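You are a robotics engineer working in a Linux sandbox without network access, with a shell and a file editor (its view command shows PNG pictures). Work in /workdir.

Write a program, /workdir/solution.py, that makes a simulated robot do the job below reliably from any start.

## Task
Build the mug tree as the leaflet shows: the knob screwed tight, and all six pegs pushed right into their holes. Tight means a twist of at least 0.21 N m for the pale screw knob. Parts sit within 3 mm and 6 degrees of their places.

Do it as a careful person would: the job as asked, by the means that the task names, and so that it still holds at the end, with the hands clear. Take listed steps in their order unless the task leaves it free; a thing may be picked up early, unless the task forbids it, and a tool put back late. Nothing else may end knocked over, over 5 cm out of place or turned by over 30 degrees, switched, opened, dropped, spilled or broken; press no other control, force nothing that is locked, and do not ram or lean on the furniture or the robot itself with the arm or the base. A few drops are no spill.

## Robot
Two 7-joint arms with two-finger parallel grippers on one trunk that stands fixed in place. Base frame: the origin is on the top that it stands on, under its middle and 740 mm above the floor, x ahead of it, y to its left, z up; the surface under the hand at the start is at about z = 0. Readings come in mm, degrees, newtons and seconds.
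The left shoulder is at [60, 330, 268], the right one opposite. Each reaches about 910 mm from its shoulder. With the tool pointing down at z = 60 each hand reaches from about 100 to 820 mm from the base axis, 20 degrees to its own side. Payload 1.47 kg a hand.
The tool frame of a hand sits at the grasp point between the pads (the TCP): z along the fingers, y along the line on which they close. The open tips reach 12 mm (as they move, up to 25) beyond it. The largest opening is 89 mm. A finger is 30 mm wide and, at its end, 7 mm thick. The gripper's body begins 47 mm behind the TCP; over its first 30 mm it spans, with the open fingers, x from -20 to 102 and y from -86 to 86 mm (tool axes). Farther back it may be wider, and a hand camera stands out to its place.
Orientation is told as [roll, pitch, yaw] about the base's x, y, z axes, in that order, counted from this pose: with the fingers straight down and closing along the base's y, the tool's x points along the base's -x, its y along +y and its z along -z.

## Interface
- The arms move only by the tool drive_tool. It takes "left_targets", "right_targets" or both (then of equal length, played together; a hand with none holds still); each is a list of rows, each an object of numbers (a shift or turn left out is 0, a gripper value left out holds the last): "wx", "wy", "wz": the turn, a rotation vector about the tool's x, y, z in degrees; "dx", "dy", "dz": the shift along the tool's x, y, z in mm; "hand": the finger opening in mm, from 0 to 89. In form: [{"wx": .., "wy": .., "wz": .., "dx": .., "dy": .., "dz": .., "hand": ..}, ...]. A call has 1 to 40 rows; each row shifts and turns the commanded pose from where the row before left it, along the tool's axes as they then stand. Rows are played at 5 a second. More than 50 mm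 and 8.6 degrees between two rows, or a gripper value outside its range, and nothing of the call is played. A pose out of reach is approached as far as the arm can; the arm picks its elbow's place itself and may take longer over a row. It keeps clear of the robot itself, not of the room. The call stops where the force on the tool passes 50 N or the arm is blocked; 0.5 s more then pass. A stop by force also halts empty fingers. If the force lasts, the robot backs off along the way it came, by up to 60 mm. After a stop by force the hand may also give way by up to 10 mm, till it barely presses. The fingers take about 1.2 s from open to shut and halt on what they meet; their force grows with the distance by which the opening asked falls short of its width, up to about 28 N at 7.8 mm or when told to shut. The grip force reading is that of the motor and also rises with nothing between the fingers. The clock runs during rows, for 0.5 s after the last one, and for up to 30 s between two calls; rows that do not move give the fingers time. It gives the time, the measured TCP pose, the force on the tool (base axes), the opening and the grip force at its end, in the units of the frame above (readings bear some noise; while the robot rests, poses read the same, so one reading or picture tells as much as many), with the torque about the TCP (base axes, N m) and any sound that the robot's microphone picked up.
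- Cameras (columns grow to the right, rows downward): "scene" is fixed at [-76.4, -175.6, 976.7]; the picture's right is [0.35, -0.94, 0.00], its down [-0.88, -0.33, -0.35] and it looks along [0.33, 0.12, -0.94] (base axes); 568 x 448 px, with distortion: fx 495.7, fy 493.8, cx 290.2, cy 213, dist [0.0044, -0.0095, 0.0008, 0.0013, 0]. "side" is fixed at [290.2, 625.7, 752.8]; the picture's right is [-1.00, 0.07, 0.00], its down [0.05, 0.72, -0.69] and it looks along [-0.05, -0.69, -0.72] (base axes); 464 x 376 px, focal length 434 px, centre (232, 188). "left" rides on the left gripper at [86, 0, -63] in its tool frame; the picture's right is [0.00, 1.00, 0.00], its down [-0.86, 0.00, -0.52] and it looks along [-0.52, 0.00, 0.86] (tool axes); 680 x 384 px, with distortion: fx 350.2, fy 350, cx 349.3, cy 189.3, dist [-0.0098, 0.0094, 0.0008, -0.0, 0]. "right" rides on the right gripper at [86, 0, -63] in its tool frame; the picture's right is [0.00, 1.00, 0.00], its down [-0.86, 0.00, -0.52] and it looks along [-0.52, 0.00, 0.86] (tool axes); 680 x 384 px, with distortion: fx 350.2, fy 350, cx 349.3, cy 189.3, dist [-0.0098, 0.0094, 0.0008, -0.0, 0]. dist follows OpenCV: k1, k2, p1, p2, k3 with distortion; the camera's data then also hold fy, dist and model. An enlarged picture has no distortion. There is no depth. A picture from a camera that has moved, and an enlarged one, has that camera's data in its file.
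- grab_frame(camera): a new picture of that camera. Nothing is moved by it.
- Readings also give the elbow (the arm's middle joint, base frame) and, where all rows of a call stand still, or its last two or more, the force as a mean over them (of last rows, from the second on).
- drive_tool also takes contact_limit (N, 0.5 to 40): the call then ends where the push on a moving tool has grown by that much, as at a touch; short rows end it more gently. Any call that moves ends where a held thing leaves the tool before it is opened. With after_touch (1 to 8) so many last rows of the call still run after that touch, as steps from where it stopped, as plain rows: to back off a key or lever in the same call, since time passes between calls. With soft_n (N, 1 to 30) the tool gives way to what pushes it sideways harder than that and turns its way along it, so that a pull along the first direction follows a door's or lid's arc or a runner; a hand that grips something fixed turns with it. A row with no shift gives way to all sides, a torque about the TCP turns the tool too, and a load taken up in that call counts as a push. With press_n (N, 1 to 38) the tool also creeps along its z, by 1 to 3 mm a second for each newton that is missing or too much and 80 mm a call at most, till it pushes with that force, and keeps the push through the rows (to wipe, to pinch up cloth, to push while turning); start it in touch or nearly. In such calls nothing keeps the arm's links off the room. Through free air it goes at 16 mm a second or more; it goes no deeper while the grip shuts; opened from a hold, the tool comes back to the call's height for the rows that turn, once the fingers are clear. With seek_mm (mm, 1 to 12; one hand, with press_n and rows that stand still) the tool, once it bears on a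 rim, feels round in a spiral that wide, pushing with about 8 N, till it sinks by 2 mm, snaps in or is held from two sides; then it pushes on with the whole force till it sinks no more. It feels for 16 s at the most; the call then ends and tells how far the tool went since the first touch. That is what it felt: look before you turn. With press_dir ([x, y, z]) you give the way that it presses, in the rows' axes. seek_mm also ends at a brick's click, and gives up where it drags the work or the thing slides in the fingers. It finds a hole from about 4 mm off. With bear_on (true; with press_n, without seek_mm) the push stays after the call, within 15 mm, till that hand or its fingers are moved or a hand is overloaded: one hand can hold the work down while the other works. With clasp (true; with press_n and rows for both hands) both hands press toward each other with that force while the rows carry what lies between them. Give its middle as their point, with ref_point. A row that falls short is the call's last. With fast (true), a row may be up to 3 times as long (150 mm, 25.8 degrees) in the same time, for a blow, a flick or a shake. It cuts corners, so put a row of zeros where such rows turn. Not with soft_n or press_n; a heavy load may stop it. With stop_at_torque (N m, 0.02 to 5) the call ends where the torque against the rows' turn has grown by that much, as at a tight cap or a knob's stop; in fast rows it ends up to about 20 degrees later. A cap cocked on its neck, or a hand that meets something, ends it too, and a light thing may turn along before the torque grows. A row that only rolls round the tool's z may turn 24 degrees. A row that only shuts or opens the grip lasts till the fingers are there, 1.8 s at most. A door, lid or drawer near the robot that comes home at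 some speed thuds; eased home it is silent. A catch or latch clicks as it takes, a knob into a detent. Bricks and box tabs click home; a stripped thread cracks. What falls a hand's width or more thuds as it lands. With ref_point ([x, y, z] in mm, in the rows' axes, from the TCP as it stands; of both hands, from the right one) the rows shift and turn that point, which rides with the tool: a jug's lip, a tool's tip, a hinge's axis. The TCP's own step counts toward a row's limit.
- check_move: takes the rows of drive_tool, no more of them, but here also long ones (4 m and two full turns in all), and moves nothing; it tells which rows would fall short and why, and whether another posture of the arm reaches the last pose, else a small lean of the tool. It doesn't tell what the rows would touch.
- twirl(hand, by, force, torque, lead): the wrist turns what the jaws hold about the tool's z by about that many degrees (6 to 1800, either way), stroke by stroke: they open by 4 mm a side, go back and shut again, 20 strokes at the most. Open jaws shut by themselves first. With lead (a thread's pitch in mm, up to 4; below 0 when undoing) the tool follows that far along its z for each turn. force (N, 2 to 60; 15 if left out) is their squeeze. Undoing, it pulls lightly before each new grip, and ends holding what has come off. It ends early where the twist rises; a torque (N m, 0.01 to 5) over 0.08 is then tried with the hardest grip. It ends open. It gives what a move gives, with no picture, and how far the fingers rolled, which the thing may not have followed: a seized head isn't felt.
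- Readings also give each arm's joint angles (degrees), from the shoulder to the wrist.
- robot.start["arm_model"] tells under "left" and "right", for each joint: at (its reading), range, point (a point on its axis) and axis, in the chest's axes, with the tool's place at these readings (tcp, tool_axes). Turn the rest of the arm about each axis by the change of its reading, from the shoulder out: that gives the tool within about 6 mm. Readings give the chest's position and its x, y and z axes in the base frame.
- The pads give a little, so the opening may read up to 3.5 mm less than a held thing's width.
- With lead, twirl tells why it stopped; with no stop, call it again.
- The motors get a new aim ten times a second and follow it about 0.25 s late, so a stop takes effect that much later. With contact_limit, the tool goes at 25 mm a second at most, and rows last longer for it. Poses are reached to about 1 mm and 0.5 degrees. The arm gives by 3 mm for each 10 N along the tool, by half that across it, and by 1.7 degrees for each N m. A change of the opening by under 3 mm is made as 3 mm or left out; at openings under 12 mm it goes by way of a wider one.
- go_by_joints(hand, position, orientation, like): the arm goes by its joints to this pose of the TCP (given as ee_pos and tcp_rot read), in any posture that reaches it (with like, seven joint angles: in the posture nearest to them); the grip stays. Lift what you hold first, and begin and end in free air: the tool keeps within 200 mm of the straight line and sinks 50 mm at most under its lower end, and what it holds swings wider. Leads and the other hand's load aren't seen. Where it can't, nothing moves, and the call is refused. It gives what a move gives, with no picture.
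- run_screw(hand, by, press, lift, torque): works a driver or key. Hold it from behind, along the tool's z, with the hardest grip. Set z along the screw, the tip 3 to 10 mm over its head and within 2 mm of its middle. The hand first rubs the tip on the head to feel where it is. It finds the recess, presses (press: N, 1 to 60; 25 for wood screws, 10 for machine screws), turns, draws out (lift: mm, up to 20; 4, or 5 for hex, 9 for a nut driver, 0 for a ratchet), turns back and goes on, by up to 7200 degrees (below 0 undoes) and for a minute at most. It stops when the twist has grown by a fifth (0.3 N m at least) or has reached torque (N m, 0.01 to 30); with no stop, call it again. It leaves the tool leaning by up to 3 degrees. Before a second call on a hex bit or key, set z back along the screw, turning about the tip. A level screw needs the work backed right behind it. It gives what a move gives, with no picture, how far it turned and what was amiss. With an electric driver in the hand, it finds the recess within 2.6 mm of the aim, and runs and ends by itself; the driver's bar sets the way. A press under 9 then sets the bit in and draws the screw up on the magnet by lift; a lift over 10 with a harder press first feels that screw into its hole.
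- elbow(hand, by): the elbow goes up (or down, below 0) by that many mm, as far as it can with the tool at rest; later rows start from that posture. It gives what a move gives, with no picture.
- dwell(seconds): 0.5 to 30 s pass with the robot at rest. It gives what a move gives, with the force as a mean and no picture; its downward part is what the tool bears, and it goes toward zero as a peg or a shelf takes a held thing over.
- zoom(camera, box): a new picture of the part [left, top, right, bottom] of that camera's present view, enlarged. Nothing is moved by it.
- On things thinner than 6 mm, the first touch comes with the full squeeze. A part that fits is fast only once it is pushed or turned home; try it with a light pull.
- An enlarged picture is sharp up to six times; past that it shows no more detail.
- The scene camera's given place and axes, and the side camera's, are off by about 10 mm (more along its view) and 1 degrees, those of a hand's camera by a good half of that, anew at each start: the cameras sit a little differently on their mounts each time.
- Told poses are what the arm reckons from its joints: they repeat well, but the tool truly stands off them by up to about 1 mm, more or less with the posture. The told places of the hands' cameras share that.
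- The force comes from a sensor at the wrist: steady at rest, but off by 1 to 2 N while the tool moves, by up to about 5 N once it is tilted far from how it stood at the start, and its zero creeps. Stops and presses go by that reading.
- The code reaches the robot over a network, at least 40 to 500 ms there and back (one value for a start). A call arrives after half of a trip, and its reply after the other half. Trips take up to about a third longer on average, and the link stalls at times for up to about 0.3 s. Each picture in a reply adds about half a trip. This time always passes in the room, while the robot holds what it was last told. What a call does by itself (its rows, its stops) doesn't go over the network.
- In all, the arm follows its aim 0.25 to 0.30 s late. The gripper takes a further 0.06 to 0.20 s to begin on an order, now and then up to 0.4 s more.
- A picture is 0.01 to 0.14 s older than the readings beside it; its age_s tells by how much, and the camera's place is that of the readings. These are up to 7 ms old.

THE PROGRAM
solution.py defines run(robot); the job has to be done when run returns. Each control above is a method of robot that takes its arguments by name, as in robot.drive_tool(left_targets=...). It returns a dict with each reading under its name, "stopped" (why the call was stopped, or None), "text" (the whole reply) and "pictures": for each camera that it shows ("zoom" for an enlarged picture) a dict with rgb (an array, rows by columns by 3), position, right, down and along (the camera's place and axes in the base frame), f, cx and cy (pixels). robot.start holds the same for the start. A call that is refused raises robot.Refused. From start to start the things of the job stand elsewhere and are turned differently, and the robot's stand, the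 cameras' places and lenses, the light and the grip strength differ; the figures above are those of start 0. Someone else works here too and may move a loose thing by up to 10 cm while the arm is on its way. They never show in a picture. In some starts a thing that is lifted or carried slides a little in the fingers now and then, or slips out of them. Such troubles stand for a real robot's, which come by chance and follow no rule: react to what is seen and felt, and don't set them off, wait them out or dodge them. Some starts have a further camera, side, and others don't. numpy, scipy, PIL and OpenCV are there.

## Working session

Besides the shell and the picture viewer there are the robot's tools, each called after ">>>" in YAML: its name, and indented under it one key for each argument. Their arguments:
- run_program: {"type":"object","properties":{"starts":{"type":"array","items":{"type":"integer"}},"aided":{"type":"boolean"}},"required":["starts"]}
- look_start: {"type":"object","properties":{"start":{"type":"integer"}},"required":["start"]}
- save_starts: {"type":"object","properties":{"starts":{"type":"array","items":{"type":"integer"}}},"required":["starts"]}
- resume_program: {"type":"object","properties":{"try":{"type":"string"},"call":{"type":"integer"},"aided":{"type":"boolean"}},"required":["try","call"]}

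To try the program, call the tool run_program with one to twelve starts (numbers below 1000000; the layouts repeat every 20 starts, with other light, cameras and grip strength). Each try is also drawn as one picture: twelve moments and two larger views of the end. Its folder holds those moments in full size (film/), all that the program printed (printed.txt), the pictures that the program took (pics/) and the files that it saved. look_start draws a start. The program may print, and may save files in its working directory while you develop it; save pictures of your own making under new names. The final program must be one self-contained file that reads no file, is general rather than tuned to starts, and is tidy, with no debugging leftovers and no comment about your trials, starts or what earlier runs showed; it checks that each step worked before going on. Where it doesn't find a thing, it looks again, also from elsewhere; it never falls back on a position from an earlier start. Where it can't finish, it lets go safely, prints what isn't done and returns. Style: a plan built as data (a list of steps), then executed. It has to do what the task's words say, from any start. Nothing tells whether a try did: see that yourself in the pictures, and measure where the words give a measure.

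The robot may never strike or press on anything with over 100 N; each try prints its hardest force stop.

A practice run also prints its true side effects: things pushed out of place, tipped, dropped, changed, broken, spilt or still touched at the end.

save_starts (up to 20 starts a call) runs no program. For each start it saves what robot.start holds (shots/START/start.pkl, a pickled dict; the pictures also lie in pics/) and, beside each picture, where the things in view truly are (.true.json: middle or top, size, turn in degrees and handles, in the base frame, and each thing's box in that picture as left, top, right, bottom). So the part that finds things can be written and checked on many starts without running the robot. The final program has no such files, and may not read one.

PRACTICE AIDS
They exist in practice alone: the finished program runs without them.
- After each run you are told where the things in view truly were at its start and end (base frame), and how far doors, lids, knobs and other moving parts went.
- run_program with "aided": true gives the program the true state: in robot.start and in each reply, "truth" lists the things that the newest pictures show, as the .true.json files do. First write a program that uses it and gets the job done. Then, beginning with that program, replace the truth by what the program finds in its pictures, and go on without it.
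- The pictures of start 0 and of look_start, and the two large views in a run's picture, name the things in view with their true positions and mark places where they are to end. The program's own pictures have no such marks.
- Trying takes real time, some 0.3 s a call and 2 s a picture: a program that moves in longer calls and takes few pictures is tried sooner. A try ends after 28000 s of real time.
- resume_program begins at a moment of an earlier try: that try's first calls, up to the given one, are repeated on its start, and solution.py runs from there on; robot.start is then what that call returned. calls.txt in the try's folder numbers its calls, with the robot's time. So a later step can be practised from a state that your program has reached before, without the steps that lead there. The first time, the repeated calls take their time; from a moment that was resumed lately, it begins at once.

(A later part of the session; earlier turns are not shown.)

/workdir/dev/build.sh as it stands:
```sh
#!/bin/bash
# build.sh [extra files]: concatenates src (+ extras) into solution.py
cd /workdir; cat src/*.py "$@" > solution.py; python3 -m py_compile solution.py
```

```bash
cd /workdir && cat src/20_vision.py
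```

```text
# ---------------------------------------------------------------- shapes

def perpendicular(points, tangents, outward, eye):
    """Normals of the planes through the eye and these pieces of edge, pointing outward."""
    normals = unit(np.cross(tangents, points - eye))
    return normals * np.where(np.sum(normals * outward, -1) < 0, -1, 1)[:, None]


@dataclass
class Edges:
    """Points on edges, with the normals of the planes in which the eye sees them."""
    points: np.ndarray
    normals: np.ndarray

    def __add__(self, other):
        return Edges(np.r_[self.points, other.points], np.r_[self.normals, other.normals])

    def __getitem__(self, which):
        return Edges(self.points[which], self.normals[which])

    def moved(self, T):
        return Edges(apply(T, self.points), self.normals @ T[:3, :3].T)


class Turned:
    """A part turned on a lathe. Its frame is at the middle of its underside, z along its axis."""

    def __init__(self, name, colour, profile, bore=0.0, holes=False):
        self.name, self.colour, self.bore, self.holes = name, colour, bore, holes
        self.profile = np.array(profile, float)
        self.radius, self.height = self.profile.max(0)
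        self.middle = UP * self.height / 2

    def rings(self, count=24):
        around = heading(np.linspace(0, 360, count, endpoint=False))
        return self.profile[:, None, :1] * around + self.profile[:, None, 1:] * UP

    def outline(self, eye):
        """Where the line of sight grazes the part, seen from a point in its frame."""
        closed = np.r_[[[0, self.profile[0, 1]]], self.profile, [[0, self.profile[-1, 1]]]]
        steps = np.diff(closed, axis=0)
        faces = unit(steps[:, ::-1] * [1, -1])
        distance, towards = max(norm(eye[:2]), 1e-6), bearing(eye)
        level = np.sum(faces * (closed[:-1] - [0, eye[2]]), 1)
        spacing = max(1.5, self.radius / 14)
        points, tangents, outward = [], [], []
        for start, step, (out, up), offset in zip(closed, steps, faces, level):
            if abs(offset) < abs(out) * distance:
                count = int(norm(step) / spacing + 0.7)
                r, z = (start + (np.arange(count)[:, None] + 0.5) / max(count, 1) * step).T
                for side in (-1, 1):
                    way = heading(towards + side * np.degrees(np.arccos(offset / (out * distance))))
                    points.append(r[:, None] * way + z[:, None] * UP)
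                    tangents.append(np.tile(step[0] * way + step[1] * UP, (count, 1)))
                    outward.append(np.tile(out * way + up * UP, (count, 1)))
        for k, (r, z) in enumerate(self.profile):
            if steps[k, 0] * steps[k + 1, 1] > steps[k, 1] * steps[k + 1, 0]:
                angles = np.linspace(0, 360, int(2 * np.pi * r / spacing) + 1, endpoint=False)
                facing = faces[k:k + 2, :1] * distance * np.cos(np.radians(angles - towards)) - level[k:k + 2, None]
                ways = heading(angles[facing[0] * facing[1] < 0])
                out, up = faces[k] + faces[k + 1]
                points.append(r * ways + z * UP)
                tangents.append(np.cross(UP, ways))
                outward.append(out * ways + up * UP)
        points, tangents, outward = map(np.concatenate, (points, tangents, outward))
        return Edges(points, perpendicular(points, tangents, outward, eye))

    def marks(self, eye, bore=True, holes=True):
        """The rims of the bore and of the peg holes that face the eye."""
        around = heading(np.arange(0, 360, 15.0))
        rims = []
        if bore and self.bore and abs(unit(eye - self.middle)[2]) > 0.5:
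            rims.append(self.bore * around + UP * self.height * (eye[2] > 0))
        for angle in HOLE_BEARINGS if holes and self.holes else ():
            mouth, axis = hole(angle)
            if unit(eye - mouth) @ heading(angle) > 0.25:
                rims.append(hole_rim(angle, around))
        edges = Edges(np.empty((0, 3)), np.empty((0, 3)))
        for rim in rims:
            edges += Edges(rim, perpendicular(rim, np.roll(rim, 1, 0) - np.roll(rim, -1, 0), rim - rim.mean(0), eye))
        return edges

    def balls(self):
        """Balls that cover the part."""
        radius = min(self.radius, self.height / 2)
        heights = np.linspace(0.8 * radius, self.height - 0.8 * radius, int(self.height / radius / 1.5) + 1)
        return np.array([(0, 0, z, self.radius + 1) for z in heights])

    def tiers(self):
        """Cylinders (radius, bottom, top) that cover the part: one for its wide end, one for what is slender."""
        r, z = self.profile.T
        last = min(np.flatnonzero(r > self.radius / 2)[-1] + 1, len(r) - 1)
        return [(self.radius, z[0], z[last])] + [(r[last:].max(), z[last], self.height)] * int(z[last] < self.height - 5)


def hole(angle):
    """The mouth of a hub's peg hole and its axis, pointing out."""
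    return heading(angle) * HUB.radius + UP * HOLE_HEIGHT, heading(angle, HOLE_RISE)


def hole_rim(angle, around):
    """Points where the hole meets the hub's wall, or nearer to or farther from its axis as `around` is scaled."""
    side, up = around[:, :1] * HOLE_RADIUS, around[:, 1:2] * HOLE_RADIUS
    out = np.sqrt(HUB.radius ** 2 - side ** 2)
    rise = np.radians(HOLE_RISE)
    z = HOLE_HEIGHT + up / np.cos(rise) + (out - HUB.radius) * np.tan(rise)
    return out * heading(angle) + side * heading(angle + 90) + z * UP


HOLE_BEARINGS, HOLE_HEIGHT, HOLE_RISE, HOLE_RADIUS = (0.0, 120.0, 240.0), 30.5, 40.0, 5.1
HUB = Turned("hub", "pale", [(21.4, 0), (28.1, 2.9), (28.9, 5.1), (29, 41), (27.9, 44.2), (24.1, 48.9), (20.6, 50)],
             4.6, True)
SPACER = Turned("spacer", "red", [(16.8, 0), (18.4, 2.1), (17.9, 5.6), (13.9, 9.4), (17.7, 20.3), (17.7, 31.8),
                                  (13.9, 42.8), (17.9, 46.4), (18.4, 49.9), (16.8, 52)], 4.6)
COLLAR = Turned("collar", "red", [(13.6, 0), (18.3, 6.7), (18.4, 13.1), (13.9, 20)], 4.6)
KNOB = Turned("knob", "pale", [(11.8, 0), (13.4, 1.6), (12.9, 4.8), (8.2, 10.8), (12.4, 15.8), (15.7, 21), (15.8, 30.2),
                               (15, 33.1), (7.3, 42.7), (2.7, 47.4), (0.4, 48)])
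PEG = Turned("peg", "dark", [(3.4, 0), (4.87, 1.8), (4.87, 30), (7, 31.4), (7.2, 34.4), (5.8, 37.4), (6.9, 51.1),
                             (5.15, 80.5), (8.2, 86.3), (8.1, 90.8), (0.4, 95)])
DISC = Turned("foot", "red", [(80, 0), (80, 11), (72, 18)])
FOOT = Turned("foot", "red", [(80, 0), (80, 11), (72, 18), (58, 21), (32, 24), (22, 30), (14.5, 40), (23.5, 58),
                              (21.5, 73), (14, 85), (20.5, 94), (20, 98)])
ROD = Turned("rod", "steel", [(4, 98), (4, 279.8), (2.8, 281)])
MALLET_HEAD = Turned("mallet", "brown", [(33, 0), (37, 12), (35, 70), (28, 88)])
MALLET = Turned("mallet", "brown", [(45, 0), (45, 100), (22, 110), (22, 245)])


# ---------------------------------------------------------------- pictures

TONES = np.float32([[1, -1, 0], [0, 1, -1], [1 / 3, 1 / 3, 1 / 3]]).T
TONE_WEIGHTS = np.float32([3.0, 3.0, 1.0])


def soft_step(value, width):
    return 0.5 + 0.5 * np.tanh(value / width / 2)


def finger_blocks(opening):
    """The corners of boxes that cover the fingers and their links, in the tool frame."""
    half, tip = opening / 2, fingertip_reach(opening)
    boxes = [((-15, 15), (half, half + 7.3), (tip - 46, tip)), ((-8, 8), (half, half + 14.5), (tip - 60, tip - 17)),
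             ((-20, 20), (half + 4, half + 40), (tip - 62, tip - 38))]
    return [np.array(list(itertools.product(*box))) * [1, side, 1] for box in boxes for side in (-1, 1)]


def told_frame(picture):
    u, _, v = np.linalg.svd(np.c_[picture["right"], picture["down"], picture["along"]])
    return pose(picture["position"], u @ v)


class View:
    """A picture without its distortion, as tones: log red/green, log green/blue and log brightness."""

    def __init__(self, picture, frame, table=0.0, tool=None, opening=None, in_way=np.empty((0, 4))):
        self.frame, self.table, self.tool, self.opening, self.in_way = frame, table, tool, opening, in_way
        self.focal = np.array([picture["f"], picture.get("fy", picture["f"])])
        self.centre = np.array([picture["cx"], picture["cy"]])
        rgb = np.ascontiguousarray(picture["rgb"])
        if "dist" in picture:
            lens = np.r_[np.c_[np.diag(self.focal), self.centre], [[0, 0, 1]]]
            rgb = cv2.undistort(rgb, lens, np.array(picture["dist"]))
        self.light = cv2.GaussianBlur(rgb.astype(np.float32), (0, 0), 0.7) + 6
        self.tones = np.log(self.light) @ TONES
        self.size = np.array(rgb.shape[1::-1])

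    @property
    def eye(self):
        return self.frame[:3, 3]

    def in_tool_frame(self):
        view = copy.copy(self)
        view.frame, view.tool = inverse(self.tool) @ self.frame, np.eye(4)
        view.in_way = np.c_[apply(inverse(self.tool), self.in_way[:, :3]), self.in_way[:, 3]]
        return view

    def depth(self, points):
        return (points - self.eye) @ self.frame[:3, 2]

    def project(self, points):
        local = (np.asarray(points) - self.eye) @ self.frame[:3, :3]
        return local[..., :2] / np.maximum(local[..., 2:], 1.0) * self.focal + self.centre

    def on_plane(self, pixels, z=0.0):
        rays = np.concatenate([(pixels - self.centre) / self.focal, np.ones(pixels.shape[:-1] + (1,))], -1)
        rays = rays @ self.frame[:3, :3].T
        return self.eye + rays * (z - self.eye[2]) / np.minimum(rays[..., 2:], -1e-6)

    def sample(self, image, pixels):
        """An image's values at any array of pixels; zero outside it."""
        flat = np.clip(pixels.reshape(-1, 2), -9, 9000).astype(np.float32)
        grid = np.resize(flat, (len(flat) // 256 + 1, 256, 2))
        values = cv2.remap(image, grid, None, cv2.INTER_LINEAR)
        return values.reshape((-1,) + image.shape[2:])[:len(flat)].reshape(pixels.shape[:-1] + image.shape[2:])

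    def shows(self, points):
        return (self.sample(self.clear, self.project(points)) > 0.9) & (self.depth(points) > 20)

    def paint(self, mask, points, value=1.0):
        """Marks what the convex hull of these points covers."""
        if (self.depth(points) > 3).all():
            corners = cv2.convexHull(np.clip(self.project(points), -9000, 9000).astype(np.float32))
            cv2.fillConvexPoly(mask, np.round(corners * 8).astype(np.int32), value, shift=3)

    def silhouette(self, shape, frame):
        mask = np.zeros(self.size[::-1], np.float32)
        rings = apply(frame, shape.rings())
        for lower, upper in zip(rings, rings[1:]):
            self.paint(mask, np.r_[lower, upper])
        return mask

    @cached_property
    def clear(self):
        """Where the picture shows the room and not the hand's own fingers or the balls that are in its way."""
        hidden = np.ones(self.size[::-1], np.float32)
        hidden[3:-3, 3:-3] = 0
        for block in finger_blocks(self.opening) if self.tool is not None else ():
            self.paint(hidden, apply(self.tool, block))
        for ball in self.in_way[self.depth(self.in_way[:, :3]) > self.in_way[:, 3]]:
            centre, size = self.project(ball[:3]), 1.1 * ball[3] * self.focal[0] / self.depth(ball[:3])
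            cv2.circle(hidden, np.clip(centre, -9000, 9000).astype(int).tolist(), int(size), 1.0, -1)
        return 1 - cv2.dilate(hidden, np.ones((int(self.focal[0] / 120) * 2 + 1,) * 2))

    @cached_property
    def colours(self):
        """How much each pixel looks like each material."""
        red, yellow, bright = np.moveaxis(self.tones - np.float32(self.table), -1, 0)
        small = cv2.resize(np.clip(bright * 60 + 128, 0, 255).astype(np.uint8), None, fx=0.25, fy=0.25)
        around = (cv2.resize(cv2.medianBlur(small, 31), self.size).astype(np.float32) - 128) / 60
        reddish = soft_step(red - 0.07 - 0.35 * np.maximum(yellow, 0.1), 0.02)
        return {"red": reddish,
                "pale": soft_step(yellow + 0.05 * np.clip(bright, -1, 1) - 0.115, 0.02) * (1 - reddish),
                "dark": soft_step(np.maximum(around, -0.4) - bright - 0.27, 0.05) * soft_step(red + 0.06, 0.02),
                "brown": soft_step(yellow - 0.11, 0.02) * soft_step(0.25 - red, 0.03) * soft_step(-bright, 0.08),
                "table": soft_step(0.13 - np.abs(red), 0.02) * soft_step(yellow + 0.07, 0.02),
                "paper": soft_step(-red - yellow - 0.12, 0.025) * soft_step(bright, 0.08)}

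    def normals(self, edges):
        return unit((edges.normals @ self.frame[:3, :3])[:, :2] / self.focal)

    def contrast(self, edges, offsets):
        """How sharply the tones change at these distances (mm) outward of each edge point."""
        scale = self.focal[0] / self.depth(edges.points)[:, None, None]
        normals = self.normals(edges)[:, None]
        pixels = self.project(edges.points)[:, None] + normals * offsets[:, None] * scale
        step = np.maximum(1.0, 0.6 * (offsets[1] - offsets[0]) * scale) * normals
        along = np.clip(0.5 * scale, 0.7, 3.0) * normals[..., ::-1] * [1, -1]
        outer, inner = (sum(self.sample(self.light, pixels + k * along + side) for k in (-1, 0, 1))
                        for side in (step, -step))
        level = cv2.blur(outer + inner, (15, 1)) / 2 + 1e-3
        inside = ((pixels > 3) & (pixels < self.size - 4)).all(-1)
        return norm((outer - inner) / level @ TONES * TONE_WEIGHTS) * inside

    def find_edges(self, edges, reach):
        """The pixel of the sharpest edge within reach (mm) of each point, and how clear it is (0 to 1)."""
        scale = self.focal[0] / self.depth(edges.points)
        reach = max(reach, 2.0 / np.median(scale))
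        offsets = np.linspace(-reach, reach, 25)
        contrast = self.contrast(edges, offsets)
        peaks = (contrast[:, 1:-1] >= contrast[:, :-2]) & (contrast[:, 1:-1] >= contrast[:, 2:])
        best = 1 + np.argmax(contrast[:, 1:-1] * peaks * (1 - 0.6 * (offsets[1:-1] / reach) ** 2), 1)
        rows = np.arange(len(best))
        before, peak, after = (contrast[rows, best + k] for k in (-1, 0, 1))
        fraction = np.clip((after - before) / (2 * (2 * peak - before - after) + 1e-6), -0.5, 0.5)
        distance = (offsets[best] + fraction * (offsets[1] - offsets[0])) * scale
        pixels = self.project(edges.points) + self.normals(edges) * distance[:, None]
        return pixels, np.clip((peak - 0.04) / 0.14, 0, 1) * peaks[rows, best - 1]


# ---------------------------------------------------------------- measuring things

@dataclass(eq=False)
class Thing:
    """A part and its frame."""
    shape: Turned
    frame: np.ndarray

    @property
    def place(self):
        return self.frame[:3, 3]

    @property
    def axis(self):
        return self.frame[:3, 2]

    @property
    def upright(self):
        return abs(self.axis[2]) > 0.9

    @property
    def upside_down(self):
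        return self.axis[2] < -0.9

    @property
    def middle(self):
        return apply(self.frame, self.shape.middle)

    @property
    def yaw(self):
        return bearing(self.frame[:3, 0])

    def moved(self, T):
        return Thing(self.shape, T @ self.frame)

    @property
    def held_by_ends(self):
        return abs(self.axis[1]) > 0.7

    def facing_camera(self):
        """The same load in a frame that has its x on the camera's side, or on the wrist's if it is held by its ends."""
        way = -UP if self.held_by_ends else CAMERA_PLACE
        return Thing(self.shape, self.frame @ upright(0, bearing(way @ self.frame[:3, :3])))

    def balls(self):
        balls = self.shape.balls()
        return np.c_[apply(self.frame, balls[:, :3]), balls[:, 3]]

    def cylinders(self):
        return [(*self.place[:2], radius, *sorted(self.place[2] + self.axis[2] * np.array(ends)))
                for radius, *ends in self.shape.tiers()]


def visible_edges(view, things, hiding=(), bore=True, holes=True):
    """The edges of these things that no finger and no other thing hides."""
    everything = [*things, *hiding]
    masks = [view.silhouette(thing.shape, thing.frame) for thing in everything]
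    found = Edges(np.empty((0, 3)), np.empty((0, 3)))
    for thing, own in zip(things, masks):
        eye = apply(inverse(thing.frame), view.eye)
        outline = thing.shape.outline(eye).moved(thing.frame)
        margin = np.maximum(1.5, 0.4 * view.focal[0] / np.maximum(view.depth(outline.points), 10))[:, None]
        edges = outline[view.sample(own, view.project(outline.points) + margin * view.normals(outline)) < 0.5]
        edges += thing.shape.marks(eye, bore, holes).moved(thing.frame)
        pixels = view.project(edges.points)
        shown = (view.sample(view.clear, pixels) > 0.9) & (view.depth(edges.points) > 20)
        for other, mask in zip(everything, masks):
            if other is not thing:
                covered = view.sample(cv2.dilate(mask, np.ones((5, 5))), pixels) > 0.1
                shown &= ~(covered & in_front(other, edges.points, view.eye))
        found += edges[shown]
    return found


def in_front(thing, points, eye):
    """Whether the thing, where it covers these points in a picture, is the nearer."""
    start, ends = apply(inverse(thing.frame), eye), apply(inverse(thing.frame), points)
    samples = ends[:, None] + unit(start - ends)[:, None] * np.arange(0.0, 320.0, 3.0)[:, None]
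    r, z = thing.shape.profile.T
    inside = norm(samples[..., :2]) < np.interp(samples[..., 2], z, r, left=-9, right=-9) + 1.5
    return inside.any(1)


@dataclass
class Fit:
    """A motion that brings things to where pictures show them, and the share of their edges that then agree."""
    motion: np.ndarray
    agreement: float
    count: int


def fit(views, things, spread, about=None, hiding=(), reach=4.0, **marks):
    """Moves things as one body till their edges meet those in the pictures.

    `spread` tells how far they may be off: shifts along and turns round the axes of the frame `about`.
    """
    def edges_after(motion):
        moved = [thing.moved(motion) for thing in things]
        pairs = [(view, visible_edges(view, moved, hiding, **marks)) for view in views]
        return [(view, edges) for view, edges in pairs if len(edges.points)]

    about = pose(things[0].middle) if about is None else about
    shift = best_shift(edges_after(np.eye(4)), about[:3, :3], np.array(spread[:3], float), reach)
    return align(edges_after, about, np.array(spread, float), shift, (min(reach, 3.0), 2.0, 1.2, 0.8))


def align(edges_after, about, spread, shift, windows):
    """Seeks each edge within a narrowing window, and each time solves for the motion that meets them best."""
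    state, free = np.r_[shift, 0, 0, 0], np.flatnonzero(spread)

    def motion(values):
        return about @ pose(values[:3], rotation(values[3:])) @ inverse(about)

    agreement, count = 0.0, 0
    for window in windows:
        seen = [(view, apply(inverse(motion(state)), edges.points), view.normals(edges), *view.find_edges(edges, window))
                for view, edges in edges_after(motion(state))]
        if not seen:
            break
        clearness = np.concatenate([item[4] for item in seen])
        pixel = np.concatenate([view.depth(apply(motion(state), points)) / view.focal[0] for view, points, *_ in seen])

        def misses(values):
            return pixel * np.concatenate([np.sum((view.project(apply(motion(values), points)) - pixels) * normals, 1)
                                           for view, points, normals, pixels, _ in seen])

        noise = 0.08 + 0.35 * pixel
        J = np.array([misses(state + 0.01 * np.eye(6)[k]) - misses(state) for k in free]).T / 0.01
        for _ in range(6):
            miss = misses(state)
            weight = 0.25 * clearness / (1 + (miss / (noise + window / 8)) ** 2) ** 2 / noise ** 2
            state[free] -= np.linalg.solve(J.T @ (weight[:, None] * J) + np.diag(spread[free] ** -2.0),
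                                           J.T @ (weight * miss) + state[free] / spread[free] ** 2)
        agreement = float(np.mean((np.abs(misses(state)) < 0.3 + pixel) * np.minimum(2 * clearness, 1)))
        count = len(pixel)
    return Fit(motion(state), agreement, count)


def best_shift(seen, axes, spread, reach):
    """The shift, up to reach, that lays the most edge points on edges."""
    steps = np.linspace(-reach, reach, 2 * int(min(reach / 0.7, 12)) + 1)
    grid = np.array(list(itertools.product(*[steps[np.abs(steps) <= 3 * s + 1e-6] for s in spread])))
    votes = -0.5 * np.sum((grid / np.maximum(spread, 1e-6)) ** 2, 1)
    offsets = np.linspace(-1.8 * reach, 1.8 * reach, 2 * len(steps) + 9)
    for view, edges in seen:
        edges = edges[::len(edges.points) // 120 + 1]
        strength = np.minimum(view.contrast(edges, offsets) / 0.3, 1)
        index = np.round((grid @ axes.T @ edges.normals.T - offsets[0]) / (offsets[1] - offsets[0])).astype(int)
        votes += strength[np.arange(len(strength)), np.clip(index, 0, len(offsets) - 1)].sum(1)
    return grid[np.argmax(votes)]


def guess_held(view, load, spread, reach, doubt, about=None):
    """A load fitted to a view, and its rating: how well the view agrees, less the doubt in such a change."""
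    found = fit([view], [load], spread, about, reach=reach, holes=False)
    return load.moved(found.motion), found.agreement * min(found.count / 30, 1) - doubt


def measure_held(view, load):
    """A part in the fingers, all in the tool frame, and its rating. It may have slid far, or swivelled."""
    outward = load.axis * np.sign(load.axis[2])
    rated = [guess_held(view, load, (1.5, 0.3, 1.5, 0.2, 0.2, 0.2), 3, 0)]
    rated += [guess_held(view, load.moved(pose(slide * outward)), (4, 0.3, 4, 0.2, 0.2, 0.2), 9, 0.04)
              for slide in (0, 10, 20, 30, 40)]
    slid = max(rated, key=lambda pair: pair[1])[0]
    if load.shape is PEG:
        own_axes = pose(load.middle, load.facing_camera().frame[:3, :3])
        rated = [guess_held(view, load, (0.35, 0.3, slide, 0.2, 0.5, 0.2), 2 * slide + 1, 0.003 * slide, own_axes)
                 for slide in (1, 6)]
        rated += swivelled_pegs(view, load) + swivelled_pegs(view, slid)
    else:
        rated.append(guess_held(view, slid, (4, 0.3, 4, 0.2, 6, 0.2), 6, 0.14))
    return max(rated, key=lambda pair: pair[1])


def swivelled_pegs(view, peg):
    """Rated guesses at a peg that may have swivelled between the fingertips as its end was pushed aside."""
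    pivot = peg.place + peg.axis * ((UP * (fingertip_reach(view.opening) - 2) - peg.place) @ peg.axis)
    starts = [(swivel, 1.0) for swivel in (0, -4, 4, -8, 8, -13, 13, -19, 19)] + [(0, 3.5), (-7, 3.5), (7, 3.5)]
    return [guess_held(view, peg.moved(turned(rotation([0, swivel, 0]), pivot)),
                       (0.8 * slide, 0.3, 1.5 * slide, 0.2, 2, 0.2), 4 * slide,
                       0.05 + 0.003 * abs(swivel) + 0.02 * slide, pose(pivot)) for swivel, slide in starts]


def finger_edges(opening, eye):
    """The outline of the fingers in the tool frame."""
    pieces = [((15.3, 6.9, -4), (15.3, 6.9, -14), (0, 1, 0), 8), ((15.3, 3.3, -0.8), (15.3, 5.5, -0.8), (0, 0, 1), 4),
              ((7.4, 13.8, -23), (7.4, 13.8, -33), (0, 1, 0), 8)]
    if opening > 45:
        pieces += [((9, 0, 0.2), (-9, 0, 0.2), (0, -1, 1), 10), ((-14.8, 0, -7), (-14.8, 0, -34), (-1, -1, 0), 16)]
    corner = np.array([0, opening / 2, fingertip_reach(opening)])
    rows = np.array([(point + corner, np.subtract(end, start), outward) for start, end, outward, count in pieces
                     for point in np.linspace(start, end, count)])
    points, tangents, outward = np.concatenate([rows, rows * [1, -1, 1]]).transpose(1, 0, 2)
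    return Edges(points, perpendicular(points, tangents, outward, eye))


def camera_mount(views):
    """A hand camera's true frame in the tool frame, from where it sees the fingers at several openings."""
    views = [view.in_tool_frame() for view in views]
    told = views[0].frame
    sideways = np.arange(-21, 21.1, 1.2)
    shifts = np.array(list(itertools.product(sideways, sideways, np.arange(-35, 35.1, 2.5))))
    votes = 0
    for view in views:
        edges = finger_edges(view.opening, view.eye)[::2]
        pixels, step = view.project(edges.points + (shifts @ CAMERA_AXES.T)[:, None]), 3 * view.normals(edges)
        bright = np.ascontiguousarray(view.tones[..., 2])
        votes += np.clip(view.sample(bright, pixels + step) - view.sample(bright, pixels - step), -0.5, 0.5).sum(1)

    def edges_after(motion):
        return [(view, finger_edges(view.opening, apply(inverse(motion), view.eye)).moved(motion)) for view in views]

    found = align(edges_after, told, np.array([6, 6, 12, 0.5, 0.5, 0.5]), shifts[np.argmax(votes)], (2, 1.2, 0.8, 0.6))
    return inverse(found.motion) @ told, found.agreement
```

```bash
cd /workdir && dev/build.sh && python3 -m pyflakes solution.py 2>/dev/null; python3 -c "import ast;ast.parse(open('solution.py').read())" && grep -c "" solution.py && grep -n "truth\|LOG\|open(" solution.py | head; md5sum solution.py; cp solution.py dev/solution_030.py; rm -rf dev/src_030; cp -r src dev/src_030
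```

```text
2348
283bf81421034500e4c2b013a2ed6afe  solution.py
```

>>> run_program:
  starts: [221,222,224,226,229,230,232,235,228,251,225,227]

```text
start 221: the program ran to its end; ended at 739 s after 464 calls; force stops 0; side effects: none; picture: runs/030_start221/film.png
truly, at the start (base frame, mm): mug tree foot middle [354.0, -30.0, 141.0], turned 1.0 degrees; pale peg hub middle [143.0, 4.0, 25.0], turned 130.0 degrees; dark mug peg middle [405.0, -249.0, 56.0], turned 53.0 degrees; dark mug peg middle [376.0, -287.0, 56.0], turned 53.0 degrees; dark mug peg middle [347.0, -325.0, 56.0], turned 53.0 degrees; pale peg hub middle [390.0, 203.0, 25.0], turned -22.0 degrees; dark mug peg middle [443.0, -278.0, 56.0], turned 53.0 degrees; dark mug peg middle [414.0, -316.0, 56.0], turned 53.0 degrees; dark mug peg middle [385.0, -354.0, 56.0], turned 53.0 degrees; long red spacer middle [450.0, 296.0, 26.0], turned -23.0 degrees; short red collar middle [322.0, 92.0, 10.0], turned -135.0 degrees; pale screw knob middle [402.0, -168.0, 24.0], turned 110.0 degrees; mug tree leaflet middle [659.0, 162.0, 133.0], turned -82.0 degrees; peg block middle [395.0, -301.0, 14.0], turned -127.0 degrees
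truly, at the end (base frame, mm): mug tree foot middle [357.0, -31.0, 141.0], turned -150.0 degrees; pale peg hub middle [357.0, -31.0, 225.0], turned -52.0 degrees; dark mug peg middle [406.0, -25.0, 143.0], turned 90.0 degrees; dark mug peg middle [376.0, 14.0, 245.0], turned 151.0 degrees; dark mug peg middle [387.0, -70.0, 246.0], turned 106.0 degrees; pale peg hub middle [357.0, -31.0, 123.0], turned 128.0 degrees; dark mug peg middle [338.0, -77.0, 143.0], turned 50.0 degrees; dark mug peg middle [327.0, 8.0, 143.0], turned -120.0 degrees; dark mug peg middle [308.0, -38.0, 245.0], turned -60.0 degrees; long red spacer middle [357.0, -31.0, 174.0], turned 126.0 degrees; short red collar middle [357.0, -31.0, 260.0], turned 35.0 degrees; pale screw knob middle [357.0, -31.0, 294.0], turned 8.0 degrees; peg block middle [395.0, -301.0, 14.0], turned -127.0 degrees
The knob is tightened to 0.39 N m.
The mug tree is built.

start 222: the program ran to its end; ended at 787 s after 458 calls; force stops 0; side effects: none; picture: runs/030_start222/film.png
truly, at the start (base frame, mm): mug tree foot middle [176.0, 29.0, 141.0], turned -25.0 degrees; pale peg hub middle [317.0, 204.0, 25.0], turned -143.0 degrees; dark mug peg middle [324.0, -182.0, 56.0], turned 101.0 degrees; dark mug peg middle [333.0, -230.0, 56.0], turned 101.0 degrees; dark mug peg middle [343.0, -277.0, 56.0], turned 101.0 degrees; pale peg hub middle [227.0, 305.0, 25.0], turned -142.0 degrees; dark mug peg middle [371.0, -173.0, 56.0], turned 101.0 degrees; dark mug peg middle [380.0, -220.0, 56.0], turned 101.0 degrees; dark mug peg middle [390.0, -267.0, 56.0], turned 101.0 degrees; long red spacer middle [239.0, 224.0, 26.0], turned 171.0 degrees; short red collar middle [428.0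, 68.0, 10.0], turned -94.0 degrees; pale screw knob middle [454.0, -6.0, 24.0], turned 111.0 degrees; peg block middle [357.0, -225.0, 14.0], turned -79.0 degrees; mug tree leaflet middle [540.0, 342.0, 133.0], turned -74.0 degrees; round mallet middle [645.0, -490.0, 120.0], turned 90.0 degrees
truly, at the end (base frame, mm): mug tree foot middle [180.0, 24.0, 141.0], turned 80.0 degrees; pale peg hub middle [179.0, 24.0, 123.0], turned 24.0 degrees; dark mug peg middle [175.0, -25.0, 143.0], turned -13.0 degrees; dark mug peg middle [134.0, 4.0, 245.0], turned -42.0 degrees; dark mug peg middle [219.0, -5.0, 246.0], turned 85.0 degrees; pale peg hub middle [179.0, 24.0, 225.0], turned -36.0 degrees; dark mug peg middle [139.0, 53.0, 143.0], turned -103.0 degrees; dark mug peg middle [224.0, 45.0, 143.0], turned 137.0 degrees; dark mug peg middle [185.0, 73.0, 245.0], turned -143.0 degrees; long red spacer middle [179.0, 24.0, 174.0], turned 18.0 degrees; short red collar middle [179.0, 24.0, 260.0], turned 71.0 degrees; pale screw knob middle [180.0, 24.0, 294.0], turned -61.0 degrees; mug tree leaflet middle [540.0, 342.0, 133.0], turned -74.0 degrees; peg block middle [356.0, -225.0, 14.0], turned -78.0 degrees
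The knob is tightened to 0.43 N m.
The mug tree is built.

start 224: the program ran to its end; ended at 813 s after 471 calls; force stops 0; side effects: none; picture: runs/030_start224/film.png
truly, at the start (base frame, mm): mug tree foot middle [228.0, 128.0, 141.0], turned -91.0 degrees; pale peg hub middle [491.0, 200.0, 25.0], turned 124.0 degrees; dark mug peg middle [177.0, -39.0, 56.0], turned 123.0 degrees; dark mug peg middle [203.0, -79.0, 56.0], turned 123.0 degrees; dark mug peg middle [229.0, -120.0, 56.0], turned 123.0 degrees; pale peg hub middle [383.0, 124.0, 25.0], turned 96.0 degrees; dark mug peg middle [217.0, -13.0, 56.0], turned 123.0 degrees; dark mug peg middle [243.0, -53.0, 56.0], turned 123.0 degrees; dark mug peg middle [269.0, -94.0, 56.0], turned 123.0 degrees; long red spacer middle [465.0, 9.0, 26.0], turned 94.0 degrees; short red collar middle [309.0, 259.0, 10.0], turned -18.0 degrees; pale screw knob middle [364.0, -32.0, 16.0], turned 96.0 degrees; peg block middle [223.0, -66.0, 14.0], turned -57.0 degrees; mug tree leaflet middle [596.0, 499.0, 133.0], turned -89.0 degrees
truly, at the end (base frame, mm): mug tree foot middle [238.0, 132.0, 141.0], turned -172.0 degrees; pale peg hub middle [238.0, 132.0, 123.0], turned 95.0 degrees; dark mug peg middle [233.0, 181.0, 143.0], turned -17.0 degrees; dark mug peg middle [279.0, 160.0, 245.0], turned -127.0 degrees; dark mug peg middle [283.0, 111.0, 143.0], turned -108.0 degrees; pale peg hub middle [238.0, 132.0, 225.0], turned 35.0 degrees; dark mug peg middle [242.0, 82.0, 245.0], turned -168.0 degrees; dark mug peg middle [193.0, 153.0, 245.0], turned 72.0 degrees; dark mug peg middle [198.0, 103.0, 143.0], turned -77.0 degrees; long red spacer middle [238.0, 132.0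, 174.0], turned 12.0 degrees; short red collar middle [238.0, 132.0, 260.0], turned -139.0 degrees; pale screw knob middle [238.0, 132.0, 294.0], turned 143.0 degrees; mug tree leaflet middle [596.0, 499.0, 133.0], turned -89.0 degrees
The knob is tightened to 0.47 N m.
The mug tree is built.

start 226: the program ran to its end; ended at 917 s after 486 calls; force stops 0; side effects: none; picture: runs/030_start226/film.png
truly, at the start (base frame, mm): mug tree foot middle [363.0, -111.0, 141.0], turned -78.0 degrees; pale peg hub middle [212.0, -194.0, 25.0], turned -58.0 degrees; dark mug peg middle [216.0, -297.0, 56.0], turned 77.0 degrees; dark mug peg middle [205.0, -344.0, 56.0], turned 77.0 degrees; dark mug peg middle [195.0, -391.0, 56.0], turned 77.0 degrees; pale peg hub middle [141.0, -89.0, 25.0], turned -16.0 degrees; dark mug peg middle [263.0, -308.0, 56.0], turned 77.0 degrees; dark mug peg middle [252.0, -354.0, 56.0], turned 77.0 degrees; dark mug peg middle [241.0, -401.0, 56.0], turned 77.0 degrees; long red spacer middle [403.0, 220.0, 26.0], turned -107.0 degrees; short red collar middle [507.0, -205.0, 10.0], turned 127.0 degrees; pale screw knob middle [380.0, -308.0, 16.0], turned 97.0 degrees; mug tree leaflet middle [629.0, 169.0, 133.0], turned -78.0 degrees
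truly, at the end (base frame, mm): mug tree foot middle [359.0, -112.0, 141.0], turned 22.0 degrees; pale peg hub middle [359.0, -112.0, 225.0], turned 24.0 degrees; dark mug peg middle [404.0, -92.0, 245.0], turned 158.0 degrees; dark mug peg middle [319.0, -84.0, 245.0], turned -103.0 degrees; dark mug peg middle [354.0, -162.0, 245.0], turned 66.0 degrees; pale peg hub middle [359.0, -112.0, 123.0], turned 84.0 degrees; dark mug peg middle [314.0, -132.0, 143.0], turned -109.0 degrees; dark mug peg middle [399.0, -142.0, 143.0], turned 162.0 degrees; dark mug peg middle [364.0, -63.0, 143.0], turned 152.0 degrees; long red spacer middle [359.0, -112.0, 174.0], turned 53.0 degrees; short red collar middle [359.0, -112.0, 260.0], turned -114.0 degrees; pale screw knob middle [359.0, -112.0, 294.0], turned 166.0 degrees; peg block middle [229.0, -349.0, 14.0], turned -103.0 degrees
The knob is tightened to 0.39 N m.
lower peg 1: the peg and its hole are far out of line
The mug tree is built.

start 229: the program ran to its end; ended at 989 s after 626 calls; force stops 0; side effects: none; picture: runs/030_start229/film.png
truly, at the start (base frame, mm): mug tree foot middle [205.0, -25.0, 141.0], turned 92.0 degrees; pale peg hub middle [114.0, 122.0, 25.0], turned 71.0 degrees; dark mug peg middle [200.0, -207.0, 56.0], turned 99.0 degrees; dark mug peg middle [208.0, -254.0, 56.0], turned 99.0 degrees; dark mug peg middle [215.0, -301.0, 56.0], turned 99.0 degrees; pale peg hub middle [246.0, 149.0, 25.0], turned 61.0 degrees; dark mug peg middle [247.0, -199.0, 56.0], turned 99.0 degrees; dark mug peg middle [255.0, -246.0, 56.0], turned 99.0 degrees; dark mug peg middle [263.0, -294.0, 56.0], turned 99.0 degrees; long red spacer middle [292.0, 281.0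, 26.0], turned -11.0 degrees; short red collar middle [387.0, 125.0, 10.0], turned -13.0 degrees; pale screw knob middle [429.0, -113.0, 16.0], turned -90.0 degrees; peg block middle [231.0, -250.0, 14.0], turned -81.0 degrees; round mallet middle [595.0, -540.0, 120.0], turned 90.0 degrees; mug tree leaflet middle [618.0, 318.0, 133.0], turned -72.0 degrees
truly, at the end (base frame, mm): mug tree foot middle [211.0, -30.0, 141.0], turned -65.0 degrees; pale peg hub middle [211.0, -30.0, 225.0], turned -59.0 degrees; dark mug peg middle [187.0, -73.0, 143.0], turned 14.0 degrees; dark mug peg middle [161.0, -30.0, 245.0], turned -67.0 degrees; dark mug peg middle [236.0, -72.0, 245.0], turned 103.0 degrees; pale peg hub middle [211.0, -29.0, 123.0], turned -119.0 degrees; dark mug peg middle [185.0, 13.0, 143.0], turned -127.0 degrees; dark mug peg middle [260.0, -29.0, 143.0], turned 48.0 degrees; dark mug peg middle [235.0, 13.0, 245.0], turned -72.0 degrees; long red spacer middle [211.0, -30.0, 174.0], turned -109.0 degrees; short red collar middle [211.0, -30.0, 260.0], turned 149.0 degrees; pale screw knob middle [211.0, -30.0, 294.0], turned -54.0 degrees; peg block middle [231.0, -250.0, 14.0], turned -81.0 degrees; round mallet middle [595.0, -540.0, 120.0], turned 90.0 degrees
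The knob is tightened to 0.47 N m.
upper peg 3: the peg does not go into its hole
The mug tree is built.

start 230: the program ran to its end; ended at 831 s after 516 calls; force stops 0; side effects: none; picture: runs/030_start230/film.png
truly, at the start (base frame, mm): mug tree foot middle [355.0, 28.0, 141.0], turned -14.0 degrees; pale peg hub middle [257.0, 364.0, 25.0], turned 30.0 degrees; dark mug peg middle [399.0, -156.0, 56.0], turned 101.0 degrees; dark mug peg middle [408.0, -203.0, 56.0], turned 101.0 degrees; dark mug peg middle [417.0, -250.0, 56.0], turned 101.0 degrees; pale peg hub middle [176.0, 153.0, 25.0], turned -148.0 degrees; dark mug peg middle [446.0, -147.0, 56.0], turned 101.0 degrees; dark mug peg middle [455.0, -194.0, 56.0], turned 101.0 degrees; dark mug peg middle [464.0, -241.0, 56.0], turned 101.0 degrees; long red spacer middle [262.0, 240.0, 26.0], turned -138.0 degrees; short red collar middle [427.0, 260.0, 10.0], turned -15.0 degrees; pale screw knob middle [529.0, 19.0, 16.0], turned -64.0 degrees; mug tree leaflet middle [669.0, 300.0, 133.0], turned -78.0 degrees; peg block middle [432.0, -199.0, 14.0], turned -79.0 degrees
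truly, at the end (base frame, mm): mug tree foot middle [360.0, 28.0, 141.0], turned -72.0 degrees; pale peg hub middle [360.0, 28.0, 225.0], turned 57.0 degrees; dark mug peg middle [382.0, -16.0, 245.0], turned 135.0 degrees; dark mug peg middle [338.0, 72.0, 143.0], turned -130.0 degrees; dark mug peg middle [410.0, 25.0, 143.0], turned 80.0 degrees; pale peg hub middle [360.0, 28.0, 123.0], turned 118.0 degrees; dark mug peg middle [311.0, 31.0, 245.0], turned 15.0 degrees; dark mug peg middle [387.0, 69.0, 245.0], turned -40.0 degrees; dark mug peg middle [334.0, -14.0, 143.0], turned 105.0 degrees; long red spacer middle [360.0, 28.0, 174.0], turned 121.0 degrees; short red collar middle [360.0, 28.0, 260.0], turned -35.0 degrees; pale screw knob middle [360.0, 28.0, 294.0], turned 164.0 degrees
knob onto its thread: the knob is not where it was
The knob is tightened to 0.45 N m.
The mug tree is built.

start 232: the program ran to its end; ended at 809 s after 473 calls; force stops 0; side effects: none; picture: runs/030_start232/film.png
truly, at the start (base frame, mm): mug tree foot middle [201.0, 0.0, 141.0], turned 114.0 degrees; pale peg hub middle [269.0, 179.0, 25.0], turned 79.0 degrees; dark mug peg middle [335.0, -270.0, 56.0], turned 94.0 degrees; dark mug peg middle [338.0, -318.0, 56.0], turned 94.0 degrees; dark mug peg middle [342.0, -366.0, 56.0], turned 94.0 degrees; pale peg hub middle [418.0, 62.0, 25.0], turned 3.0 degrees; dark mug peg middle [383.0, -267.0, 56.0], turned 94.0 degrees; dark mug peg middle [386.0, -315.0, 56.0], turned 94.0 degrees; dark mug peg middle [390.0, -363.0, 56.0], turned 94.0 degrees; long red spacer middle [194.0, 227.0, 26.0], turned 99.0 degrees; short red collar middle [435.0, -59.0, 10.0], turned -59.0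 degrees; pale screw knob middle [359.0, -91.0, 24.0], turned 80.0 degrees; mug tree leaflet middle [649.0, 123.0, 133.0], turned -81.0 degrees; peg block middle [362.0, -316.0, 14.0], turned -86.0 degrees; round mallet middle [645.0, -590.0, 120.0], turned 90.0 degrees
truly, at the end (base frame, mm): mug tree foot middle [207.0, -1.0, 141.0], turned -77.0 degrees; pale peg hub middle [207.0, 0.0, 123.0], turned -90.0 degrees; dark mug peg middle [164.0, -25.0, 245.0], turned -53.0 degrees; dark mug peg middle [250.0, -25.0, 246.0], turned 80.0 degrees; dark mug peg middle [207.0, -50.0, 143.0], turned 7.0 degrees; pale peg hub middle [207.0, 0.0, 225.0], turned -150.0 degrees; dark mug peg middle [207.0, 49.0, 245.0], turned -108.0 degrees; dark mug peg middle [250.0, 24.0, 143.0], turned 98.0 degrees; dark mug peg middle [164.0, 24.0, 143.0], turned -142.0 degrees; long red spacer middle [207.0, 0.0, 174.0], turned -11.0 degrees; short red collar middle [207.0, -1.0, 260.0], turned 132.0 degrees; pale screw knob middle [207.0, -1.0, 294.0], turned 18.0 degrees; peg block middle [362.0, -317.0, 14.0], turned -86.0 degrees
The knob is tightened to 0.39 N m.
The mug tree is built.

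start 235: the program ran to its end; ended at 988 s after 547 calls; force stops 0; side effects: none; picture: runs/030_start235/film.png
truly, at the start (base frame, mm): mug tree foot middle [357.0, 9.0, 141.0], turned -87.0 degrees; pale peg hub middle [194.0, 0.0, 25.0], turned -111.0 degrees; dark mug peg middle [239.0, -127.0, 56.0], turned 89.0 degrees; dark mug peg middle [238.0, -175.0, 56.0], turned 89.0 degrees; dark mug peg middle [238.0, -223.0, 56.0], turned 89.0 degrees; pale peg hub middle [408.0, 190.0, 25.0], turned 50.0 degrees; dark mug peg middle [287.0, -127.0, 56.0], turned 89.0 degrees; dark mug peg middle [286.0, -175.0, 56.0], turned 89.0 degrees; dark mug peg middle [286.0, -223.0, 56.0], turned 89.0 degrees; long red spacer middle [237.0, 214.0, 26.0], turned -103.0 degrees; short red collar middle [288.0, 300.0, 10.0], turned -164.0 degrees; pale screw knob middle [543.0, -69.0, 24.0], turned 55.0 degrees; peg block middle [262.0, -175.0, 14.0], turned -91.0 degrees; mug tree leaflet middle [642.0, 235.0, 133.0], turned -83.0 degrees
truly, at the end (base frame, mm): mug tree foot middle [360.0, 4.0, 141.0], turned 42.0 degrees; pale peg hub middle [360.0, 4.0, 225.0], turned -92.0 degrees; dark mug peg middle [317.0, -20.0, 143.0], turned 112.0 degrees; dark mug peg middle [318.0, 30.0, 245.0], turned 51.0 degrees; dark mug peg middle [358.0, -45.0, 246.0], turned 44.0 degrees; pale peg hub middle [360.0, 4.0, 123.0], turned -151.0 degrees; dark mug peg middle [361.0, 54.0, 143.0], turned -159.0 degrees; dark mug peg middle [402.0, -21.0, 144.0], turned 91.0 degrees; dark mug peg middle [404.0, 27.0, 246.0], turned -144.0 degrees; long red spacer middle [360.0, 4.0, 174.0], turned 46.0 degrees; short red collar middle [360.0, 4.0,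 260.0], turned -75.0 degrees; pale screw knob middle [360.0, 4.0, 294.0], turned -135.0 degrees
knob onto its thread: the knob slipped out of the fingers
knob onto its thread: the right arm finds no way
knob onto its thread: the right arm finds no way
The knob is tightened to 0.43 N m.
The mug tree is built.

start 228: the program ran to its end; ended at 798 s after 485 calls; force stops 0; side effects: none; picture: runs/030_start228/film.png
truly, at the start (base frame, mm): mug tree foot middle [383.0, 57.0, 141.0], turned -93.0 degrees; pale peg hub middle [291.0, 262.0, 25.0], turned -71.0 degrees; dark mug peg middle [337.0, -131.0, 56.0], turned 54.0 degrees; dark mug peg middle [309.0, -170.0, 56.0], turned 54.0 degrees; dark mug peg middle [281.0, -209.0, 56.0], turned 54.0 degrees; pale peg hub middle [187.0, -24.0, 25.0], turned -44.0 degrees; dark mug peg middle [376.0, -159.0, 56.0], turned 54.0 degrees; dark mug peg middle [348.0, -198.0, 56.0], turned 54.0 degrees; dark mug peg middle [320.0, -237.0, 56.0], turned 54.0 degrees; long red spacer middle [448.0, 186.0, 26.0], turned -88.0 degrees; short red collar middle [367.0, 332.0, 10.0], turned 8.0 degrees; pale screw knob middle [459.0, -79.0, 16.0], turned 177.0 degrees; peg block middle [329.0, -184.0, 14.0], turned -126.0 degrees; mug tree leaflet middle [629.0, 404.0, 133.0], turned -86.0 degrees; round mallet middle [645.0, -490.0, 120.0], turned 90.0 degrees
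truly, at the end (base frame, mm): mug tree foot middle [391.0, 57.0, 141.0], turned 20.0 degrees; pale peg hub middle [391.0, 57.0, 123.0], turned -28.0 degrees; dark mug peg middle [349.0, 31.0, 143.0], turned -65.0 degrees; dark mug peg middle [433.0, 83.0, 245.0], turned 115.0 degrees; dark mug peg middle [392.0, 7.0, 245.0], turned 73.0 degrees; pale peg hub middle [391.0, 57.0, 225.0], turned 31.0 degrees; dark mug peg middle [390.0, 106.0, 143.0], turned -156.0 degrees; dark mug peg middle [434.0, 33.0, 143.0], turned 18.0 degrees; dark mug peg middle [348.0, 80.0, 245.0], turned -11.0 degrees; long red spacer middle [391.0, 57.0, 174.0], turned 26.0 degrees; short red collar middle [391.0, 57.0, 260.0], turned 83.0 degrees; pale screw knob middle [391.0, 57.0, 294.0], turned -89.0 degrees; mug tree leaflet middle [629.0, 404.0, 133.0], turned -86.0 degrees
The knob is tightened to 0.37 N m.
The mug tree is built.

start 251: the program ran to its end; ended at 1022 s after 659 calls; force stops 0; side effects: none; picture: runs/030_start251/film.png
truly, at the start (base frame, mm): mug tree foot middle [194.0, 76.0, 141.0], turned -174.0 degrees; pale peg hub middle [262.0, 265.0, 25.0], turned -18.0 degrees; dark mug peg middle [235.0, -165.0, 56.0], turned 61.0 degrees; dark mug peg middle [211.0, -207.0, 56.0], turned 61.0 degrees; dark mug peg middle [188.0, -249.0, 56.0], turned 61.0 degrees; pale peg hub middle [288.0, 379.0, 25.0], turned -55.0 degrees; dark mug peg middle [277.0, -188.0, 56.0], turned 61.0 degrees; dark mug peg middle [253.0, -230.0, 56.0], turned 61.0 degrees; dark mug peg middle [230.0, -272.0, 56.0], turned 61.0 degrees; long red spacer middle [420.0, -75.0, 26.0], turned -100.0 degrees; short red collar middle [-28.0, 241.0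, 10.0], turned -173.0 degrees; pale screw knob middle [259.0, -96.0, 24.0], turned 60.0 degrees; round mallet middle [545.0, -490.0, 120.0], turned 90.0 degrees; mug tree leaflet middle [498.0, 240.0, 133.0], turned -87.0 degrees; peg block middle [232.0, -219.0, 14.0], turned -119.0 degrees
truly, at the end (base frame, mm): mug tree foot middle [194.0, 72.0, 141.0], turned -8.0 degrees; pale peg hub middle [194.0, 72.0, 123.0], turned 105.0 degrees; dark mug peg middle [159.0, 37.0, 143.0], turned -38.0 degrees; dark mug peg middle [229.0, 107.0, 245.0], turned 142.0 degrees; dark mug peg middle [207.0, 24.0, 245.0], turned 9.0 degrees; pale peg hub middle [194.0, 71.0, 225.0], turned 165.0 degrees; dark mug peg middle [181.0, 119.0, 143.0], turned -143.0 degrees; dark mug peg middle [242.0, 59.0, 143.0], turned 118.0 degrees; dark mug peg middle [146.0, 84.0, 245.0], turned -82.0 degrees; long red spacer middle [194.0, 71.0, 174.0], turned 131.0 degrees; short red collar middle [194.0, 71.0, 260.0], turned 43.0 degrees; pale screw knob middle [194.0, 72.0, 294.0], turned -90.0 degrees; round mallet middle [545.0, -490.0, 120.0], turned 90.0 degrees; mug tree leaflet middle [498.0, 240.0, 133.0], turned -87.0 degrees
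long spacer onto the rod: the spacer slipped out of the fingers
long spacer onto the rod: the spacer slipped out of the fingers
The knob is tightened to 0.50 N m.
The mug tree is built.

start 225: the program ran to its end; ended at 872 s after 501 calls; force stops 0; side effects: none; picture: runs/030_start225/film.png
truly, at the start (base frame, mm): mug tree foot middle [291.0, 52.0, 141.0], turned -101.0 degrees; pale peg hub middle [438.0, 333.0, 25.0], turned 162.0 degrees; dark mug peg middle [344.0, -147.0, 56.0], turned 64.0 degrees; dark mug peg middle [323.0, -190.0, 56.0], turned 64.0 degrees; dark mug peg middle [302.0, -233.0, 56.0], turned 64.0 degrees; pale peg hub middle [352.0, 277.0, 25.0], turned -99.0 degrees; dark mug peg middle [387.0, -169.0, 56.0], turned 64.0 degrees; dark mug peg middle [366.0, -212.0, 56.0], turned 64.0 degrees; dark mug peg middle [345.0, -255.0, 56.0], turned 64.0 degrees; long red spacer middle [386.0, 193.0, 26.0], turned -114.0 degrees; short red collar middle [209.0, 413.0, 10.0], turned 154.0 degrees; pale screw knob middle [451.0, 30.0, 16.0], turned 142.0 degrees; peg block middle [344.0, -201.0, 14.0], turned -116.0 degrees; mug tree leaflet middle [638.0, 365.0, 133.0], turned -83.0 degrees; round mallet middle [645.0, -490.0, 120.0], turned 90.0 degrees
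truly, at the end (base frame, mm): mug tree foot middle [299.0, 52.0, 141.0], turned -8.0 degrees; pale peg hub middle [298.0, 52.0, 123.0], turned -27.0 degrees; dark mug peg middle [257.0, 25.0, 143.0], turned -50.0 degrees; dark mug peg middle [254.0, 74.0, 245.0], turned -109.0 degrees; dark mug peg middle [302.0, 3.0, 245.0], turned 112.0 degrees; pale peg hub middle [298.0, 52.0, 225.0], turned 34.0 degrees; dark mug peg middle [296.0, 101.0, 143.0], turned -134.0 degrees; dark mug peg middle [342.0, 29.0, 143.0], turned 106.0 degrees; dark mug peg middle [339.0, 80.0, 245.0], turned -128.0 degrees; long red spacer middle [298.0, 52.0, 174.0], turned 18.0 degrees; short red collar middle [298.0, 52.0, 260.0], turned -128.0 degrees; pale screw knob middle [299.0, 52.0, 294.0], turned -100.0 degrees
The knob is tightened to 0.42 N m.
The mug tree is built.

start 227: the program ran to its end; ended at 825 s after 482 calls; force stops 0; side effects: none; picture: runs/030_start227/film.png
truly, at the start (base frame, mm): mug tree foot middle [334.0, 281.0, 141.0], turned -89.0 degrees; pale peg hub middle [237.0, 510.0, 25.0], turned 17.0 degrees; dark mug peg middle [272.0, 111.0, 56.0], turned 59.0 degrees; dark mug peg middle [247.0, 70.0, 56.0], turned 59.0 degrees; dark mug peg middle [221.0, 29.0, 56.0], turned 59.0 degrees; pale peg hub middle [176.0, 325.0, 25.0], turned -7.0 degrees; dark mug peg middle [313.0, 86.0, 56.0], turned 59.0 degrees; dark mug peg middle [287.0, 45.0, 56.0], turned 59.0 degrees; dark mug peg middle [262.0, 4.0, 56.0], turned 59.0 degrees; long red spacer middle [451.0, 220.0, 26.0], turned -126.0 degrees; short red collar middle [331.0, 473.0, 10.0], turned 45.0 degrees; pale screw knob middle [423.0, 158.0, 24.0], turned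 103.0 degrees; round mallet middle [595.0, -240.0, 120.0], turned 90.0 degrees; mug tree leaflet middle [599.0, 540.0, 133.0], turned -85.0 degrees
truly, at the end (base frame, mm): mug tree foot middle [342.0, 280.0, 141.0], turned 143.0 degrees; pale peg hub middle [342.0, 279.0, 123.0], turned -68.0 degrees; dark mug peg middle [310.0, 241.0, 245.0], turned 99.0 degrees; dark mug peg middle [323.0, 325.0, 245.0], turned 15.0 degrees; dark mug peg middle [360.0, 233.0, 143.0], turned 15.0 degrees; pale peg hub middle [342.0, 279.0, 225.0], turned -128.0 degrees; dark mug peg middle [390.0, 272.0, 245.0], turned 154.0 degrees; dark mug peg middle [372.0, 318.0, 143.0], turned -16.0 degrees; dark mug peg middle [293.0, 286.0, 144.0], turned -132.0 degrees; long red spacer middle [342.0, 279.0, 174.0], turned 146.0 degrees; short red collar middle [342.0, 279.0, 260.0], turned -124.0 degrees; pale screw knob middle [342.0, 280.0, 294.0], turned -61.0 degrees
The knob is tightened to 0.51 N m.
lower peg 1: the right arm finds no way
The mug tree is built.
```

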